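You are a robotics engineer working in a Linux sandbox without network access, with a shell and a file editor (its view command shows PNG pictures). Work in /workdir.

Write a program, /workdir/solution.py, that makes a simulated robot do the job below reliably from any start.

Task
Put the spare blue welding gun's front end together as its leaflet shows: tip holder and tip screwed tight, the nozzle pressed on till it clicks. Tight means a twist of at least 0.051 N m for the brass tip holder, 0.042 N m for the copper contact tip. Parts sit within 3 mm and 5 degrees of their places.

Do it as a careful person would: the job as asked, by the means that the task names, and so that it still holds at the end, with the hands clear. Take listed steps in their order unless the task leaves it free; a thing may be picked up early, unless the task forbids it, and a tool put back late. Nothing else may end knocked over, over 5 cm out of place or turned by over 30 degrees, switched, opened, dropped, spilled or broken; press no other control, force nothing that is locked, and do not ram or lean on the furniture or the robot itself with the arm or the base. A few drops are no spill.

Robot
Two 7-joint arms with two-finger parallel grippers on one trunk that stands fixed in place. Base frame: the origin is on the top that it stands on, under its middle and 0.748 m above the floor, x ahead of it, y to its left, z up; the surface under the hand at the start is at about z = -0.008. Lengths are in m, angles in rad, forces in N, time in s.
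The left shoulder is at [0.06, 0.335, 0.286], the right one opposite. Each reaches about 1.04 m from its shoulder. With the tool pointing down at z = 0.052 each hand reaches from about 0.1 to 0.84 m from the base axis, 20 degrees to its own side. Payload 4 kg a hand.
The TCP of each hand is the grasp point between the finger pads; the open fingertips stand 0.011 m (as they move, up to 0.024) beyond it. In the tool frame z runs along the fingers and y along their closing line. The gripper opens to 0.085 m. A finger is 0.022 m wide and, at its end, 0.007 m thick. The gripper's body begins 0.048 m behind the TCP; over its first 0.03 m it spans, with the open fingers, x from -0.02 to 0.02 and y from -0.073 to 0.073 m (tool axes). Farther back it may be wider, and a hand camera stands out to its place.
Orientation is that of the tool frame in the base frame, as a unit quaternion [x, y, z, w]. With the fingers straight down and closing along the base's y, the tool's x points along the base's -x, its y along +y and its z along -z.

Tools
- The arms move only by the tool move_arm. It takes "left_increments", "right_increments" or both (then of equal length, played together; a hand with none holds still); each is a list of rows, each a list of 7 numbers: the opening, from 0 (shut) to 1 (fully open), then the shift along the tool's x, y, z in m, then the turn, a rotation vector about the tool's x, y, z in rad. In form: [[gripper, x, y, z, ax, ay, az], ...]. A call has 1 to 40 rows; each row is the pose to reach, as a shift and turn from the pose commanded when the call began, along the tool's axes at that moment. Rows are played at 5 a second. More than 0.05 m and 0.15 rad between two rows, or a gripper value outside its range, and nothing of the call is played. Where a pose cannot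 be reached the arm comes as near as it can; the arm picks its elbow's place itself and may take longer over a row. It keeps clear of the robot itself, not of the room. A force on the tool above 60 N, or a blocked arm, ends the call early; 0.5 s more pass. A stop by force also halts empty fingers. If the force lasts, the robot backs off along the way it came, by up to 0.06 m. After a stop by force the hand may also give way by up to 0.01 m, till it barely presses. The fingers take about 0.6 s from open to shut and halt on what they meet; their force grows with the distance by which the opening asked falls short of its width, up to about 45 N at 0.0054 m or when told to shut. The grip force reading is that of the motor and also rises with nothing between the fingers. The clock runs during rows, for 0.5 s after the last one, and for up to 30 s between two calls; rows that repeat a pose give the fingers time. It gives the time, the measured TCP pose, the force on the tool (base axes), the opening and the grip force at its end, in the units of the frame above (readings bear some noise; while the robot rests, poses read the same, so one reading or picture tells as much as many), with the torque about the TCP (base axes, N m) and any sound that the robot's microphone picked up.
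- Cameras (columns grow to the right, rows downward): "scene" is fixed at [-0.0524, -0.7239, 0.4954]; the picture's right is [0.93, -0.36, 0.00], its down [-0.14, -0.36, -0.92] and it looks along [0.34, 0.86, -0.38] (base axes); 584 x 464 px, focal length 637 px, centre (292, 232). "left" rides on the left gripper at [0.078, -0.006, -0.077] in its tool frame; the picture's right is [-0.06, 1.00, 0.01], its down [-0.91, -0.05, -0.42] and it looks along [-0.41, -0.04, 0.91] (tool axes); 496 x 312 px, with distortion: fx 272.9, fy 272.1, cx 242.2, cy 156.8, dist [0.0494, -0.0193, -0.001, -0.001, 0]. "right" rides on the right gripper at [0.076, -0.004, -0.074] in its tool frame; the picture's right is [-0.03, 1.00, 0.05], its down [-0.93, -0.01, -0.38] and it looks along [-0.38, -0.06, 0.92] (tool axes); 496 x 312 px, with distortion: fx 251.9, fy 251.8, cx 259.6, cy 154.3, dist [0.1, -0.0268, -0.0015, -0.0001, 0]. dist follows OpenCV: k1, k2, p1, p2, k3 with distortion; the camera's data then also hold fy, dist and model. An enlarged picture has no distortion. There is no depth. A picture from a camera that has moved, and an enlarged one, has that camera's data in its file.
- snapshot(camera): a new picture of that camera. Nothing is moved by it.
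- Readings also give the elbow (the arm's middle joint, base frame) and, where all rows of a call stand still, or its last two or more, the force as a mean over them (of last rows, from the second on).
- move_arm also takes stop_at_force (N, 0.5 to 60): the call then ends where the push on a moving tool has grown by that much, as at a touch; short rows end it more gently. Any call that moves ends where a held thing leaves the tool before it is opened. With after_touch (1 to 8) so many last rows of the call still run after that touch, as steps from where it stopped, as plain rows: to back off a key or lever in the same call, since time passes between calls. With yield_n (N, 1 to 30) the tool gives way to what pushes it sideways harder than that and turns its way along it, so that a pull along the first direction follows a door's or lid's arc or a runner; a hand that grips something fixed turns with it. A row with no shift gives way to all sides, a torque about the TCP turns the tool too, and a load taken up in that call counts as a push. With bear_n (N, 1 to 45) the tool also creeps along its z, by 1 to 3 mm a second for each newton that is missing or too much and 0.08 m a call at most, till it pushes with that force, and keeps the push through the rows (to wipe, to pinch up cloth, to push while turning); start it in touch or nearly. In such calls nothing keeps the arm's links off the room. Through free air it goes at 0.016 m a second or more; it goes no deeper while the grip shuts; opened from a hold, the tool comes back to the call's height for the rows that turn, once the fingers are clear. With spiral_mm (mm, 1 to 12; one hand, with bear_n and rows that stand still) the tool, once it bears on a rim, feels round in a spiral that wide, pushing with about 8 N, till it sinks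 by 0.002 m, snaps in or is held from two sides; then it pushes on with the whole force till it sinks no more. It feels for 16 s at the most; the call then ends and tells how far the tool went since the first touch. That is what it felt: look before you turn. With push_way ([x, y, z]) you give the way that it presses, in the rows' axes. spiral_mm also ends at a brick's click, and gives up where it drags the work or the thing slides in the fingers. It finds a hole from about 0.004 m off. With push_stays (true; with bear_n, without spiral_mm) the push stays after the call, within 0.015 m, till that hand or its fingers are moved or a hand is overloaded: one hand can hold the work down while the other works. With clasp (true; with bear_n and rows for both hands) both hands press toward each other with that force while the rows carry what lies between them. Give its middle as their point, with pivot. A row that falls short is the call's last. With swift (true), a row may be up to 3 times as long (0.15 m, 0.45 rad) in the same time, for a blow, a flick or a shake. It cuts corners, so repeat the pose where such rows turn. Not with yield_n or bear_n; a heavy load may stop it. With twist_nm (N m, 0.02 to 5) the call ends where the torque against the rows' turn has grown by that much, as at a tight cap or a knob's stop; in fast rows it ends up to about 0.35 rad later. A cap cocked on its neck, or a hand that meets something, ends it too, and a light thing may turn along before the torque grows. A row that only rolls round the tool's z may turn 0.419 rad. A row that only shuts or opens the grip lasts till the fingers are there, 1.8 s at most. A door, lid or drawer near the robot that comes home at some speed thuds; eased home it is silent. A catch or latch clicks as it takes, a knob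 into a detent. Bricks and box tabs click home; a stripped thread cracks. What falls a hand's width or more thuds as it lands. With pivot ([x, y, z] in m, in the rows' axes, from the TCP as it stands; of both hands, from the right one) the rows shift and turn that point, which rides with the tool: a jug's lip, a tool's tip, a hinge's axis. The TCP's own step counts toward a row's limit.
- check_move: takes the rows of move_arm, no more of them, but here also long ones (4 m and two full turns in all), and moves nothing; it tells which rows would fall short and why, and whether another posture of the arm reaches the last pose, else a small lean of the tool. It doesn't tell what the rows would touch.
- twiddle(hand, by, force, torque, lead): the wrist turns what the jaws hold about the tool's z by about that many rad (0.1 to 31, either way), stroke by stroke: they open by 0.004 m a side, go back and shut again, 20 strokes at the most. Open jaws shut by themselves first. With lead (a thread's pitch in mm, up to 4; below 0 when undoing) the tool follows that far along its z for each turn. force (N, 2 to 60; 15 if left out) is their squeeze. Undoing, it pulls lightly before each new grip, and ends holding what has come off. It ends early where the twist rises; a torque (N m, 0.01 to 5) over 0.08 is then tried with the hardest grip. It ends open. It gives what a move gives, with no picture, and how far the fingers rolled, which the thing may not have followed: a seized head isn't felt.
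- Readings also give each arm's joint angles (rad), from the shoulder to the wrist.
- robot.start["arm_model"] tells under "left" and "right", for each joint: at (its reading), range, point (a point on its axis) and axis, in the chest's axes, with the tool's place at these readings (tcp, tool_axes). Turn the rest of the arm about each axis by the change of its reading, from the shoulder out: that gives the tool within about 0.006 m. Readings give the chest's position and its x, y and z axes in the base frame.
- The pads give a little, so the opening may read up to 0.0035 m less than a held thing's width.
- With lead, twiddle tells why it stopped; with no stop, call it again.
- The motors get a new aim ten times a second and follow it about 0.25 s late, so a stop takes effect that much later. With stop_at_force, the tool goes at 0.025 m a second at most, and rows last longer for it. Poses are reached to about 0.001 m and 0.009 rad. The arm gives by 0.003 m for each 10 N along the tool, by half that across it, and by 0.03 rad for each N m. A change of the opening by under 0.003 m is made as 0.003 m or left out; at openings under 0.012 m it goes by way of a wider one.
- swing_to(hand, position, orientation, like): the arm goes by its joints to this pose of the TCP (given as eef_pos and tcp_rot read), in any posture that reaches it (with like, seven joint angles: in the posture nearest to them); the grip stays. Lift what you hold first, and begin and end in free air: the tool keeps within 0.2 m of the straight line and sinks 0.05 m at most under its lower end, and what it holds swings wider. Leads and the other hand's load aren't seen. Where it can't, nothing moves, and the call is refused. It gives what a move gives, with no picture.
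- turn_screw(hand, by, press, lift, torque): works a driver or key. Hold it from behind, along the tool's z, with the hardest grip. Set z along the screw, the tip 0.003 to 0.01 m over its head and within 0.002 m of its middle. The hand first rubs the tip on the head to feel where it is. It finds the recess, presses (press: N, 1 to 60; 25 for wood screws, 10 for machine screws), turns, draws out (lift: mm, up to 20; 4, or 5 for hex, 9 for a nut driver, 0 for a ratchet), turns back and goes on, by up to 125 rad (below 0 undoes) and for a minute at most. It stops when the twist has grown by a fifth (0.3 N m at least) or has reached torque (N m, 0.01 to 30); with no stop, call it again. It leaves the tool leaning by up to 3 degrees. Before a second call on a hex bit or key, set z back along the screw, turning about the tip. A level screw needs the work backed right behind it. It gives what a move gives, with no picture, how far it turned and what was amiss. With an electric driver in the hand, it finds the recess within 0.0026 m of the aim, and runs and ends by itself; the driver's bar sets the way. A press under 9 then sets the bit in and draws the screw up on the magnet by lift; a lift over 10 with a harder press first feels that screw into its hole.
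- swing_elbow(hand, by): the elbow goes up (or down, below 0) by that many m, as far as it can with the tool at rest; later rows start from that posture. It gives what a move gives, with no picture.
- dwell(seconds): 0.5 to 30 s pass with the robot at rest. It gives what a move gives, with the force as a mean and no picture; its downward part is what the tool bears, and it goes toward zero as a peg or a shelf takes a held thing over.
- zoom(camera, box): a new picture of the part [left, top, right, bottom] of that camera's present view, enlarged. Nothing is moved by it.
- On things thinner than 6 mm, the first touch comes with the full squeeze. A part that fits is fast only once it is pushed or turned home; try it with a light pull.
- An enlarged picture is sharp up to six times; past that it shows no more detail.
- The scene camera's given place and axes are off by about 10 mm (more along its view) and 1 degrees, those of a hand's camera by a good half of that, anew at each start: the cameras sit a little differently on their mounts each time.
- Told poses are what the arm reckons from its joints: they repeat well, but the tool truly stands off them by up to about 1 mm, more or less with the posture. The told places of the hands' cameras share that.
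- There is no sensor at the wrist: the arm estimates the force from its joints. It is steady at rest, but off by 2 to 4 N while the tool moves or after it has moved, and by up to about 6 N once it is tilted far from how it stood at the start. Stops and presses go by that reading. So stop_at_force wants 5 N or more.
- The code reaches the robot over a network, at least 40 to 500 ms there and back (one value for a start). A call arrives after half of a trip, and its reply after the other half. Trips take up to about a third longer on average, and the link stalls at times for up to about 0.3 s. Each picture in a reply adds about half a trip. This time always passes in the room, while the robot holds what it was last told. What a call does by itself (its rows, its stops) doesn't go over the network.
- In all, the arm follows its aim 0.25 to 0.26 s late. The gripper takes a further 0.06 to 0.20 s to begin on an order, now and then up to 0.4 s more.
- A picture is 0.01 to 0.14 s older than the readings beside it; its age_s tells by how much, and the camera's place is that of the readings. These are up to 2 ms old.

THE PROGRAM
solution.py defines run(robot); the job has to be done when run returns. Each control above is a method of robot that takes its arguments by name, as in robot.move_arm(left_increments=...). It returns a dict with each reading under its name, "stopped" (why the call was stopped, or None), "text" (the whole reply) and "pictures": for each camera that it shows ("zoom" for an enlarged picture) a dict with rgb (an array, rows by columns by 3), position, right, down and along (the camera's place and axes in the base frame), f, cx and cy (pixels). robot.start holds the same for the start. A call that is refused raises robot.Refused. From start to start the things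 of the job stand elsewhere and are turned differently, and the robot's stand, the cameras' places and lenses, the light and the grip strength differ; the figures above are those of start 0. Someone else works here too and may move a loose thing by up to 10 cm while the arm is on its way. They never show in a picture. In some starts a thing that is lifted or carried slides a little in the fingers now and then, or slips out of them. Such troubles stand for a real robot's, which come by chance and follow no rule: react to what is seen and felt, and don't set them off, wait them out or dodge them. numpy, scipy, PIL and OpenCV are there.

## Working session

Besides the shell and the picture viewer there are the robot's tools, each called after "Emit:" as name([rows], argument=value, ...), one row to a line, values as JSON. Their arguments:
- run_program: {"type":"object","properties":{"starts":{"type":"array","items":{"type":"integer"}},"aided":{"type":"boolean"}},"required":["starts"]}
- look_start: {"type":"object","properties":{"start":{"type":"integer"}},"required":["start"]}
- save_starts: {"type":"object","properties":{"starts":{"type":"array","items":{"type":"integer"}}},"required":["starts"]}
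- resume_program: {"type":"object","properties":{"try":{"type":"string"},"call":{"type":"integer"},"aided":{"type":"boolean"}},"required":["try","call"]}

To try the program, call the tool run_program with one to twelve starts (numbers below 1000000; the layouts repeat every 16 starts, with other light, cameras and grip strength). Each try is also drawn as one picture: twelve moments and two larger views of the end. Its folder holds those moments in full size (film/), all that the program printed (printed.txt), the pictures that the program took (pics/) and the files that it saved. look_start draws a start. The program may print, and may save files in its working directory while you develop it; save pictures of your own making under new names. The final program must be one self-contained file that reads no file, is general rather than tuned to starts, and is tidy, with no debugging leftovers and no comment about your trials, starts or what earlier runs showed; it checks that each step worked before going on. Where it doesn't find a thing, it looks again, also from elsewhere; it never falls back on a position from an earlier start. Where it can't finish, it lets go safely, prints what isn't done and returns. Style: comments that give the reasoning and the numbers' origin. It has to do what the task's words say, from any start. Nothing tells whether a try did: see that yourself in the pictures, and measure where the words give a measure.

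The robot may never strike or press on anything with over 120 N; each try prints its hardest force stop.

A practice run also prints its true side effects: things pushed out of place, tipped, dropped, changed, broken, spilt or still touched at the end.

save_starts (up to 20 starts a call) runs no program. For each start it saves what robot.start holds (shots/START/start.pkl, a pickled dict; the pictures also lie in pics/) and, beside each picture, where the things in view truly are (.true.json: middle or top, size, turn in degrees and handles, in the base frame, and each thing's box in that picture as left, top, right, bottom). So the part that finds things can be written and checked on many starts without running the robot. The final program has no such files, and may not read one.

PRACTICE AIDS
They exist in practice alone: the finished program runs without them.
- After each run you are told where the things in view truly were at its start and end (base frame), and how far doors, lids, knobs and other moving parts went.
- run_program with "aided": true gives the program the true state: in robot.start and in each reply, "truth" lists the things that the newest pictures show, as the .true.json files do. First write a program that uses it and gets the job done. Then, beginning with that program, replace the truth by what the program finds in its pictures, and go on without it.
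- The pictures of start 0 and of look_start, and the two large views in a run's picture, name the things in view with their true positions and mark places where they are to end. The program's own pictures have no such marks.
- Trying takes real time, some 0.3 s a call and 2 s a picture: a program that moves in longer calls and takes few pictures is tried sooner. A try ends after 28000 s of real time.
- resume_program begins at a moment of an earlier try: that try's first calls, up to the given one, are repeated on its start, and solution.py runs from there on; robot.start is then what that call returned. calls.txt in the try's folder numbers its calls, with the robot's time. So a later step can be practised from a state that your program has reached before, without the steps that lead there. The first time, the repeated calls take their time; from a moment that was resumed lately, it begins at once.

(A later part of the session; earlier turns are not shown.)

```bash
cd /workdir && ls && wc -l src/*.py dev/*.py && cat dev/mk.sh
```

```text
__pycache__
dev
pics
runs
shots
solution.py
src
start0
tmp
   374 src/p1_base.py
    70 src/p2_kit.py
   226 src/p3_hand.py
   249 src/p4_bench.py
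   106 src/p5_gun.py
   168 src/p6_survey.py
   154 src/p7_grasp.py
   299 src/p8_job.py
    51 dev/dbg.py
    12 dev/e1.py
    43 dev/e2.py
    35 dev/e3.py
    27 dev/e4.py
     4 dev/e5.py
    28 dev/e6.py
    26 dev/lib0.py
    24 dev/lib1.py
    13 dev/mont.py
    60 dev/mot0.py
    44 dev/off.py
    96 dev/vis0.py
    15 dev/vm.py
    24 dev/x0.py
    29 dev/x1.py
    22 dev/x2.py
    20 dev/x3.py
    11 dev/x4.py
    11 dev/x5.py
     8 dev/x6.py
    18 dev/x7.py
  2267 total
#!/bin/bash
# mk.sh [script...] : build solution.py from src + dbg + scripts
cd /workdir; cat src/p*.py dev/dbg.py "$@" > solution.py; python3 -m py_compile solution.py
```

```bash
cd /workdir && cat src/p1_base.py src/p2_kit.py
```

```text
"""Assemble the front end of the spare welding gun."""
import re
from dataclasses import dataclass, replace
from functools import cached_property
from itertools import product

import cv2
import numpy as np
from scipy import ndimage
from scipy.spatial import cKDTree
from scipy.spatial.transform import Rotation

MM = 1e-3
UP = np.array([0.0, 0.0, 1.0])


class Trouble(Exception):
    """A step did not work out; the text says what was seen or felt."""


class Lost(Trouble):
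    """The part isn't where it was taken to be; place is where to look for it first."""

    def __init__(self, text, place):
        super().__init__(text)
        self.place = place


# ---------------------------------------------------------------- geometry

def unit(v):
    return v / np.maximum(np.linalg.norm(v, axis=-1, keepdims=True), 1e-12)


def turn(vector):
    return Rotation.from_rotvec(vector).as_matrix()


def turn_vector(matrix):
    return Rotation.from_matrix(matrix).as_rotvec()


def heading(angle):
    """Level unit vector(s) at this azimuth."""
    angle = np.asarray(angle, float)
    return np.stack([np.cos(angle), np.sin(angle), 0 * angle], -1)


def azimuth_of(v):
    return np.arctan2(v[1], v[0])


def angle_between(a, b):
    return np.arccos(np.clip(unit(a) @ unit(b), -1, 1))


def frame_round(axis):
    """Some right-handed frame whose z is the axis."""
    x = unit(np.cross([0, 1.0, 0] if abs(axis[2]) > 0.9 else UP, axis))
    return np.c_[x, np.cross(axis, x), axis]


def axes_near(axis, reach, step):
    """The axis tilted by up to reach to all sides."""
    return turn(grid(span(reach, step), span(reach, step), [0]) @ frame_round(axis).T) @ axis


def tool_frame(azimuth, lean=0.0):
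    """Fingers down, the camera's side toward azimuth; lean > 0 lifts that side."""
    return turn(UP * azimuth) @ turn([0, -lean, 0]) @ np.diag([1.0, -1.0, -1.0])


def grid(*ranges):
    """All combinations of the given values, one per row."""
    return np.stack(np.meshgrid(*ranges, indexing='ij'), -1).reshape(-1, len(ranges)).astype(float)


def span(reach, step):
    """Values from -reach to reach that include zero."""
    count = int(round(reach / step))
    return np.arange(-count, count + 1) * step


def sample(image, uv):
    """Bilinear look-up at any array of pixel places; zero outside the image."""
    flat = np.nan_to_num(np.asarray(uv, np.float32).reshape(-1, 2), nan=-9.0)
    rows = np.vstack([flat, np.zeros((-len(flat) % 1024 or 1024, 2), np.float32)])
    values = cv2.remap(image, rows.reshape(-1, 1024, 2), None, cv2.INTER_LINEAR)
    return values.reshape(-1, *image.shape[2:])[:len(flat)].reshape(*np.shape(uv)[:-1], *image.shape[2:])


@dataclass(frozen=True)
class Pose:
    """Where a turned part is: the middle of its lower end, and its axis from there."""
    foot: np.ndarray
    axis: np.ndarray

    def at(self, height):
        return self.foot + self.axis * height

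    def seen_from(self, position, rotation):
        return Pose((self.foot - position) @ rotation, self.axis @ rotation)

    def carried_by(self, position, rotation):
        return Pose(position + rotation @ self.foot, rotation @ self.axis)


class Solid:
    """A turned body, given by (radius, height) corners of its outside and of its bore."""

    def __init__(self, outer, bore=(), scale=MM):
        self.outer = np.array(outer, float) * scale
        self.bore = np.array(bore, float).reshape(-1, 2) * scale
        self.radius = self.outer[:, 0].max()
        self.height = self.outer[-1, 1]

    def scaled(self, factor):
        return Solid(self.outer, self.bore, factor)

    def radius_at(self, height):
        return np.interp(height, self.outer[:, 1], self.outer[:, 0], left=0, right=0)

    def _hides(self, points, eye):
        steps = np.r_[np.arange(0.3, 4, 0.3), np.arange(4, 60, 1.5)] * MM
        ray = points[:, None] + steps[None, :, None] * unit(eye - points)[:, None]
        r, z, skin = np.hypot(ray[..., 0], ray[..., 1]), ray[..., 2], 0.03 * MM
        inside = (r < self.radius_at(z) - skin) & (z > self.outer[0, 1] + skin) & (z < self.height - skin)
        if len(self.bore):
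            inside &= r > np.interp(z, self.bore[:, 1], self.bore[:, 0], left=0, right=0) + skin
        return inside.any(1)

    def outline(self, eye, step=0.6 * MM):
        """Points and tangents of the rims and flanks that an eye sees, all in the body's frame."""
        points, tangents = [], []
        for r, z in np.vstack([self.outer, self.bore]):
            out = heading(np.linspace(0, 2 * np.pi, int(2 * np.pi * r / step) + 1, endpoint=False))
            points.append(out * r + UP * z)
            tangents.append(np.cross(UP, out))
        for (r0, z0), (r1, z1) in zip(self.outer, self.outer[1:]):
            slope = (r1 - r0) / max(z1 - z0, 1e-9)
            graze = (r0 + slope * (eye[2] - z0)) / max(np.hypot(*eye[:2]), 1e-9)
            if z1 - z0 > 1.6 * MM and abs(graze) < 1:
                rise = np.arange(step / 2, z1 - z0, step)[:, None]
                for out in heading(azimuth_of(eye) + np.array([-1, 1]) * np.arccos(graze)):
                    points.append(out * (r0 + slope * rise) + UP * (z0 + rise))
                    tangents.append(np.tile(out * slope + UP, (len(rise), 1)))
        points, tangents = np.vstack(points), np.vstack(tangents)
        shown = ~self._hides(points, eye)
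        return points[shown], tangents[shown]

    def placed_outline(self, pose, eye):
        frame = frame_round(pose.axis)
        points, tangents = self.outline((eye - pose.foot) @ frame)
        return pose.foot + points @ frame.T, tangents @ frame.T

    def wall(self, pose):
        """Points in the middle of the wall: from any side, the picture shows the body's colour there."""
        heights = np.linspace(0.25, 0.95, 5) * self.height
        inner = np.interp(heights, self.bore[:, 1], self.bore[:, 0]) if len(self.bore) else 0
        radii = (self.radius_at(heights) + inner) / 2
        points = radii[:, None, None] * heading(np.arange(12) * np.pi / 6) + heights[:, None, None] * UP
        return pose.foot + points.reshape(-1, 3) @ frame_round(pose.axis).T

    def middle_height(self, rise):
        """How high its middle is when it rests on a floor and its axis has this upward part."""
        return (self.outer[:, 0] * np.sqrt(max(1 - rise ** 2, 0)) - (self.outer[:, 1] - self.height / 2) * rise).max()

    @cached_property
    def templates(self):
        """Outline points and tangents for eyes over +x, every 5 degrees from the axis.

        Each has 64 points, spread evenly as that eye sees them and sorted round the middle.
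        """
        table = []
        for angle in np.radians(np.arange(2.5, 180, 5)):
            middle, facing = UP * self.height / 2, turn([0, angle, 0])
            points, tangents = self.outline(middle + 0.3 * facing[:, 2])
            flat = (points - middle) @ facing[:, :2]
            gaps = np.where(np.linalg.norm(tangents @ facing[:, :2], axis=1) > 0.3, np.inf, 0)
            picked = []
            for _ in range(64):
                picked.append(gaps.argmax())
                gaps = np.minimum(gaps, np.linalg.norm(flat - flat[picked[-1]], axis=1))
            picked.sort(key=lambda index: azimuth_of(flat[index]))
            table.append((points[picked], tangents[picked]))
        return np.array(table, np.float32)


# ---------------------------------------------------------------- pictures

class View:
    """An undistorted picture with its camera's pose."""

    def __init__(self, picture, position, rotation, grey):
        self.rgb, self.grey = picture['rgb'], grey
        self.f, self.centre = picture['f'], np.array([picture['cx'], picture['cy']]) - 0.5
        self.size = np.array(self.rgb.shape[1::-1])
        self.position, self.rotation = position, rotation
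        self._fields = {}

    @cached_property
    def tints(self):
        """Lightness, redness and yellowness: logarithms, against the grey of the finger pads."""
        logs = np.log(cv2.GaussianBlur(self.rgb.astype(np.float32), (0, 0), 1.0) / self.grey + 0.08)
        return (logs @ np.array([[1 / 3, 1 / 3, 1 / 3], [1, -1, 0], [0, 1, -1]]).T).astype(np.float32)

    @cached_property
    def slopes(self):
        """Gradients of brightness and two colour differences, in units of the picture's grain."""
        mix = np.array([[1 / 3, 1 / 3, 1 / 3], [1, -1, 0], [0.5, 0.5, -1]], np.float32)
        image = cv2.GaussianBlur(self.rgb.astype(np.float32) @ mix.T, (0, 0), 1.0)
        gx, gy = cv2.Sobel(image, -1, 1, 0) / 8, cv2.Sobel(image, -1, 0, 1) / 8
        fine = gx - cv2.GaussianBlur(gx, (0, 0), 3.0)
        grain = np.maximum(1.48 * np.median(np.abs(fine), axis=(0, 1)), [0.35, 0.2, 0.2]).astype(np.float32)
        return gx / grain, gy / grain

    def edge_field(self, blur):
        """Edge direction as a doubled angle; its length nears 1 on any edge well over the grain."""
        blur = max(0.5, round(2 * blur) / 2)
        if blur not in self._fields:
            gx, gy = self.slopes
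            xx, yy, xy = (cv2.GaussianBlur((a * b).sum(2), (0, 0), 0.6) for a, b in ((gx, gx), (gy, gy), (gx, gy)))
            # Dividing by the strongest edge nearby keeps the ridge of a glaring edge as thin as any other.
            level = cv2.dilate(xx + yy, np.ones((5, 5), np.uint8)) + 30
            field = cv2.GaussianBlur(np.dstack([xx - yy, 2 * xy]) / level[..., None], (0, 0), blur)
            self._fields[blur] = field * np.float32(np.hypot(1.1, blur) / 1.1)
        return self._fields[blur]

    def project(self, points):
        seen = (points - self.position) @ self.rotation
        return self.centre + self.f * seen[..., :2] / np.maximum(seen[..., 2:], 1e-3)

    def shows(self, points, margin=0.0):
        uv = self.project(points)
        return ((uv > margin) & (uv < self.size - 1 - margin)).all(-1)

    def rays(self, uv):
        uv = np.asarray(uv, float)
        return np.concatenate([(uv - self.centre) / self.f, np.ones_like(uv[..., :1])], -1) @ self.rotation.T

    def on_level(self, uv, z):
        """Where the rays of these pixels meet the level plane at z."""
        rays = self.rays(uv)
        return self.position + rays * ((z - self.position[2]) / np.minimum(rays[..., 2], -1e-3))[..., None]

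    def pixels_per_metre(self, point):
        return self.f / max((point - self.position) @ self.rotation[:, 2], 0.02)

    def normals(self, points, tangents):
        along = unit(self.project(points + 1e-4 * tangents) - self.project(points))
        return np.stack([-along[..., 1], along[..., 0]], -1)

    def agreement(self, uv, normals, blur):
        """For each pixel place: about 1 on an edge with that normal, 0 on none, -1 on one across it."""
        field = sample(self.edge_field(blur), uv)
        nx, ny = normals[..., 0], normals[..., 1]
        return np.clip(field[..., 0] * (nx * nx - ny * ny) + field[..., 1] * 2 * nx * ny, -1, 1)

    def nearest_edges(self, uv, normals, reach):
        """Distance along each normal to the likeliest edge within about reach pixels, and its weight."""
        steps = np.arange(-np.ceil(reach) - 1, np.ceil(reach) + 1.1, 0.5)
        places = uv[:, None] + steps[None, :, None] * normals[:, None]
        gx, gy = (sample(slope, places) for slope in self.slopes)
        nx, ny = normals[:, None, :1], normals[:, None, 1:]
        across = np.linalg.norm(gx * nx + gy * ny, axis=2)
        along = np.linalg.norm(gy * nx - gx * ny, axis=2)
        middle = across[:, 2:-2]
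        peak = (middle >= across[:, 1:-3]) & (middle > across[:, 3:-1])
        peak &= (middle > 4) & (middle > 1.5 * along[:, 2:-2])
        merit = peak * np.sqrt(middle) * np.exp(-(steps[2:-2] / reach) ** 2)
        row, best = np.arange(len(uv)), merit.argmax(1) + 2
        before, top, after = (across[row, best + k] for k in (-2, 0, 2))
        offset = steps[best] + np.clip(0.5 * (after - before) / np.maximum(2 * top - before - after, 1e-6), -0.5, 0.5)
        return offset, peak.any(1) * np.minimum(top / 15, 1)


def in_all(views, points, margin):
    return np.all([view.shows(points, margin) for view in views], 0)


def outline_scores(solid, view, feet, axes, slack):
    """How well the picture's edges follow the solid at many poses at once (0 to 1); slack is in m."""
    axes = np.broadcast_to(axes, feet.shape)
    toward = unit(view.position - feet - axes * solid.height / 2)
    side = unit(np.cross(axes, toward))
    frames = (np.stack([np.cross(side, axes), side, axes], 1) @ view.rotation).astype(np.float32)
    origins = ((feet - view.position) @ view.rotation).astype(np.float32)
    bins = np.minimum(np.degrees(np.arccos(np.clip((toward * axes).sum(1), -1, 1))) // 5, 35).astype(int)
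    blur = slack * view.pixels_per_metre(feet.mean(0))
    scores = []
    for k in range(0, len(feet), 2000):
        batch = slice(k, k + 2000)
        points = solid.templates[bins[batch], 0] @ frames[batch] + origins[batch, None]
        tangents = solid.templates[bins[batch], 1] @ frames[batch]
        flat = points[..., :2] / np.maximum(points[..., 2:], 1e-3)
        along = unit(tangents[..., :2] - flat * tangents[..., 2:])
        normals = np.stack([-along[..., 1], along[..., 0]], -1)
        sectors = view.agreement(view.centre + view.f * flat, normals, blur).reshape(-1, 8, 8).mean(2)
        # A thing that is there has edges all round; a chance fit has them on one or two sides.
        scores.append(sectors.mean(1) - 0.5 * sectors.std(1))
    return np.concatenate(scores)


def best_pose(solid, views, middles, axes, slack):
    """Of all these middles with all these axes, the pose whose outline fits the views best, and its score."""
    axes, middles = np.repeat(axes, len(middles), 0), np.tile(middles, (len(axes), 1))
    feet = middles - axes * solid.height / 2
    scores = np.mean([outline_scores(solid, view, feet, axes, slack) for view in views], 0)
    best = scores.argmax()
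    return Pose(feet[best], axes[best]), float(scores[best])


def peaks(places, scores, apart, count):
    """Indices of the highest scores whose places lie that far apart."""
    scores, picked = np.array(scores, float), []
    while len(picked) < count and len(scores) and scores.max() > -np.inf:
        picked.append(scores.argmax())
        scores[np.linalg.norm((places - places[picked[-1]])[:, :2], axis=1) < apart] = -np.inf
    return picked


def fit_edges(outline_of, views, spread, reaches):
    """Robust least squares of a model's outline on the pictures' edges.

    outline_of(x, view) gives the outline's points and tangents for parameters x, and a function that
    moves these points by a small change of x. x starts at zero and is held there as loosely as spread
    says. reaches (m) are the search widths of the rounds. Gives x and the share of the outline that
    lies on edges.
    """
    spread = np.array(spread, float)
    x = np.zeros(len(spread))
    for reach in reaches:
        stiffness, pull, supports = np.eye(len(x)), -x / spread, []
        for view in views:
            points, tangents, moved = outline_of(x, view)
            uv, normals = view.project(points), view.normals(points, tangents)
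            pixels = max(reach * view.pixels_per_metre(points.mean(0)), 1.5)
            offset, weight = view.nearest_edges(uv, normals, pixels)
            shown = max(view.shows(points, 2).sum(), len(points) / 2)
            supports.append(np.sum((weight > 0) & (np.abs(offset) < 0.6 * pixels)) / shown)
            # Neighbouring points err alike, so ten of them count as one measurement good to a pixel.
            weight = 0.1 * weight / (1 + (3 * offset / pixels) ** 2) * 10 / pixels
            rates = np.array([((view.project(moved(step)) - uv) * normals).sum(1) * 1e3
                              for step in np.diag(spread) * 1e-3])
            stiffness += (rates * weight) @ rates.T
            pull += (rates * weight) @ offset
        x = x + np.linalg.solve(stiffness, pull) * spread
    return x, float(np.mean(supports))


FINE = np.array([1.0, 0.7, 0.5, 0.35, 0.25, 0.2, 0.2]) * MM


def fit_solid(solid, views, pose, shift=(3 * MM,) * 3, tilt=1e-6, size=1e-6, above=-1.0):
    """Refine a pose on the edges. Gives the pose, the size factor and the share of outline found.

    shift, tilt and size say how free each is. Only the outline above that height on the solid counts.
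    """
    sideways = frame_round(pose.axis)[:, :2]

    def pose_of(x):
        axis = turn(sideways @ x[3:5]) @ pose.axis
        return Pose(pose.at(solid.height / 2) + x[:3] - axis * solid.height / 2 * (1 + x[5]), axis)

    def outline_of(x, view):
        points, tangents = solid.scaled(1 + x[5]).placed_outline(pose_of(x), view.position)
        counted = (points - pose_of(x).foot) @ pose.axis > above
        points, tangents = points[counted], tangents[counted]
        arms = points - pose.at(solid.height / 2) - x[:3]
        return points, tangents, lambda d: points + d[:3] + np.cross(sideways @ d[3:5], arms) + d[5] * arms

    x, support = fit_edges(outline_of, views, [*shift, tilt, tilt, size], FINE)
    return pose_of(x), 1 + x[5], support


# ---------------------------------------------------------------- the kit
# Profiles are in mm, measured in enlarged pictures. The whole kit comes a few percent larger or
# smaller; that one factor is measured on the gun's neck. Heights on the gun count from its flange.

NECK = Solid([(12.43, -4), (12.43, 0), (5.92, 0), (5.92, 38.8), (4.7, 40.3), (3.93, 40.3), (3.93, 47.4), (3, 49)])
FLANGE_HEIGHT = 115.4 * MM
BOARD_SIDE, BOARD_HEIGHT, PLATE_HEIGHT = 150 * MM, 14 * MM, 5 * MM


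def ring(outer, bore, height):
    return Solid([(outer - 0.4, 0), (outer, 0.4), (outer, height - 0.4), (outer - 0.4, height)],
                 [(bore + 0.8, 0), (bore, 0.8), (bore, height - 0.8), (bore + 0.8, height)])


@dataclass(frozen=True, eq=False)
class Part:
    name: str
    solid: Solid
    colour: tuple          # ranges of its lightness (against the bench), redness and yellowness; see View.tints
    seat: float            # height of its foot on the gun when it is home
    flank: tuple           # the straight stretch of its side that the pads may hold
    keep: float = -9.0     # the pads stay above this height on it, clear of its collar and of the gun
    proud: float = 0.0     # how much higher than home it rests before it is screwed or pressed
    reversible: bool = False
    sunk: float = 0.0      # how deep it stands in the board
    pitch: float = 0.0     # of its thread, mm
    torque: float = 0.0    # to tighten it with, N m

    def scaled(self, factor):
        mm = factor * MM
        return replace(self, solid=self.solid.scaled(factor), seat=self.seat * mm, proud=self.proud * mm,
                       flank=tuple(h * mm for h in self.flank), keep=self.keep * mm, sunk=self.sunk * mm)


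# In the leaflet's order. The torques are twice the least that counts as tight, as the arm only
# estimates them; the holder gets the higher one, so that tightening the tip doesn't move it.
KIT = (
    Part('heat shield', ring(13.5, 6.4, 14), ((-1.6, 0), (-0.06, 0.03), (-0.14, 0.03)),
         seat=0, flank=(0.5, 13.5), reversible=True),
    Part('insulator', ring(9.5, 6.4, 12), ((-1.4, 0), (0.6, 1.4), (-0.25, 0.45)),
         seat=14, flank=(0.5, 11.5), reversible=True),
    Part('spring', Solid([(8.9, 0), (8.9, 13.5)], [(6.8, 0), (6.8, 13.5)]), ((-1.1, 0.3), (-0.04, 0.12), (-0.1, 0.16)),
         seat=26, flank=(0.5, 13), reversible=True),
    Part('tip holder', Solid([(9.5, 0), (9.5, 3.5), (9, 4), (6.4, 4), (6.4, 27), (5.45, 28)],
                             [(5, 0), (4.2, 0.8), (3.3, 27.3), (3.95, 28)]), ((-1, 0.8), (0, 0.3), (0.42, 1.1)),
         seat=40.5, flank=(5, 26.5), keep=6.5, proud=5.2, pitch=1.25, torque=0.11),
    Part('diffuser', ring(9.5, 6.8, 20), ((0.15, 1.2), (-0.04, 0.05), (-0.07, 0.08)),
         seat=44.5, flank=(0.5, 19.5), reversible=True),
    Part('contact tip', Solid([(2.2, 0), (3, 0.8), (3, 7), (5, 7), (5, 25.7), (2.8, 31)]),
         ((-1.5, 0.4), (0.42, 1.1), (0.42, 1.4)),
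         seat=61.4, flank=(8, 25.5), keep=8, proud=3.7, sunk=7, pitch=1.0, torque=0.085),
    Part('nozzle', Solid([(12.5, 0), (12.5, 58.5), (9.25, 81)], [(10, 0), (10, 58), (7.25, 81)]),
         ((-1.4, 1.2), (-0.06, 0.3), (-0.12, 0.45)), seat=14, flank=(22, 58), keep=18, proud=14.6),
)


def stacked(base, part, height):
    """The outside of base with a part slipped over it, its foot at that height."""
    low, high = height + part.sunk, height + part.solid.height
    own = part.solid.outer[part.solid.outer[:, 1] >= part.sunk - 1e-6] + [0, height]
    corners = [base.outer[base.outer[:, 1] < low - 0.05 * MM], [[base.radius_at(low - 0.05 * MM), low]], own]
    if base.height > high + 0.5 * MM:
        corners += [[[base.radius_at(high + 0.05 * MM), high]], base.outer[base.outer[:, 1] > high + 0.05 * MM]]
        bore = base.bore
    else:
        bore = part.solid.bore[-2:] + [0, height]
    corners = np.vstack(corners)
    return Solid(corners[corners[:, 0] > 0], bore, 1.0)
```

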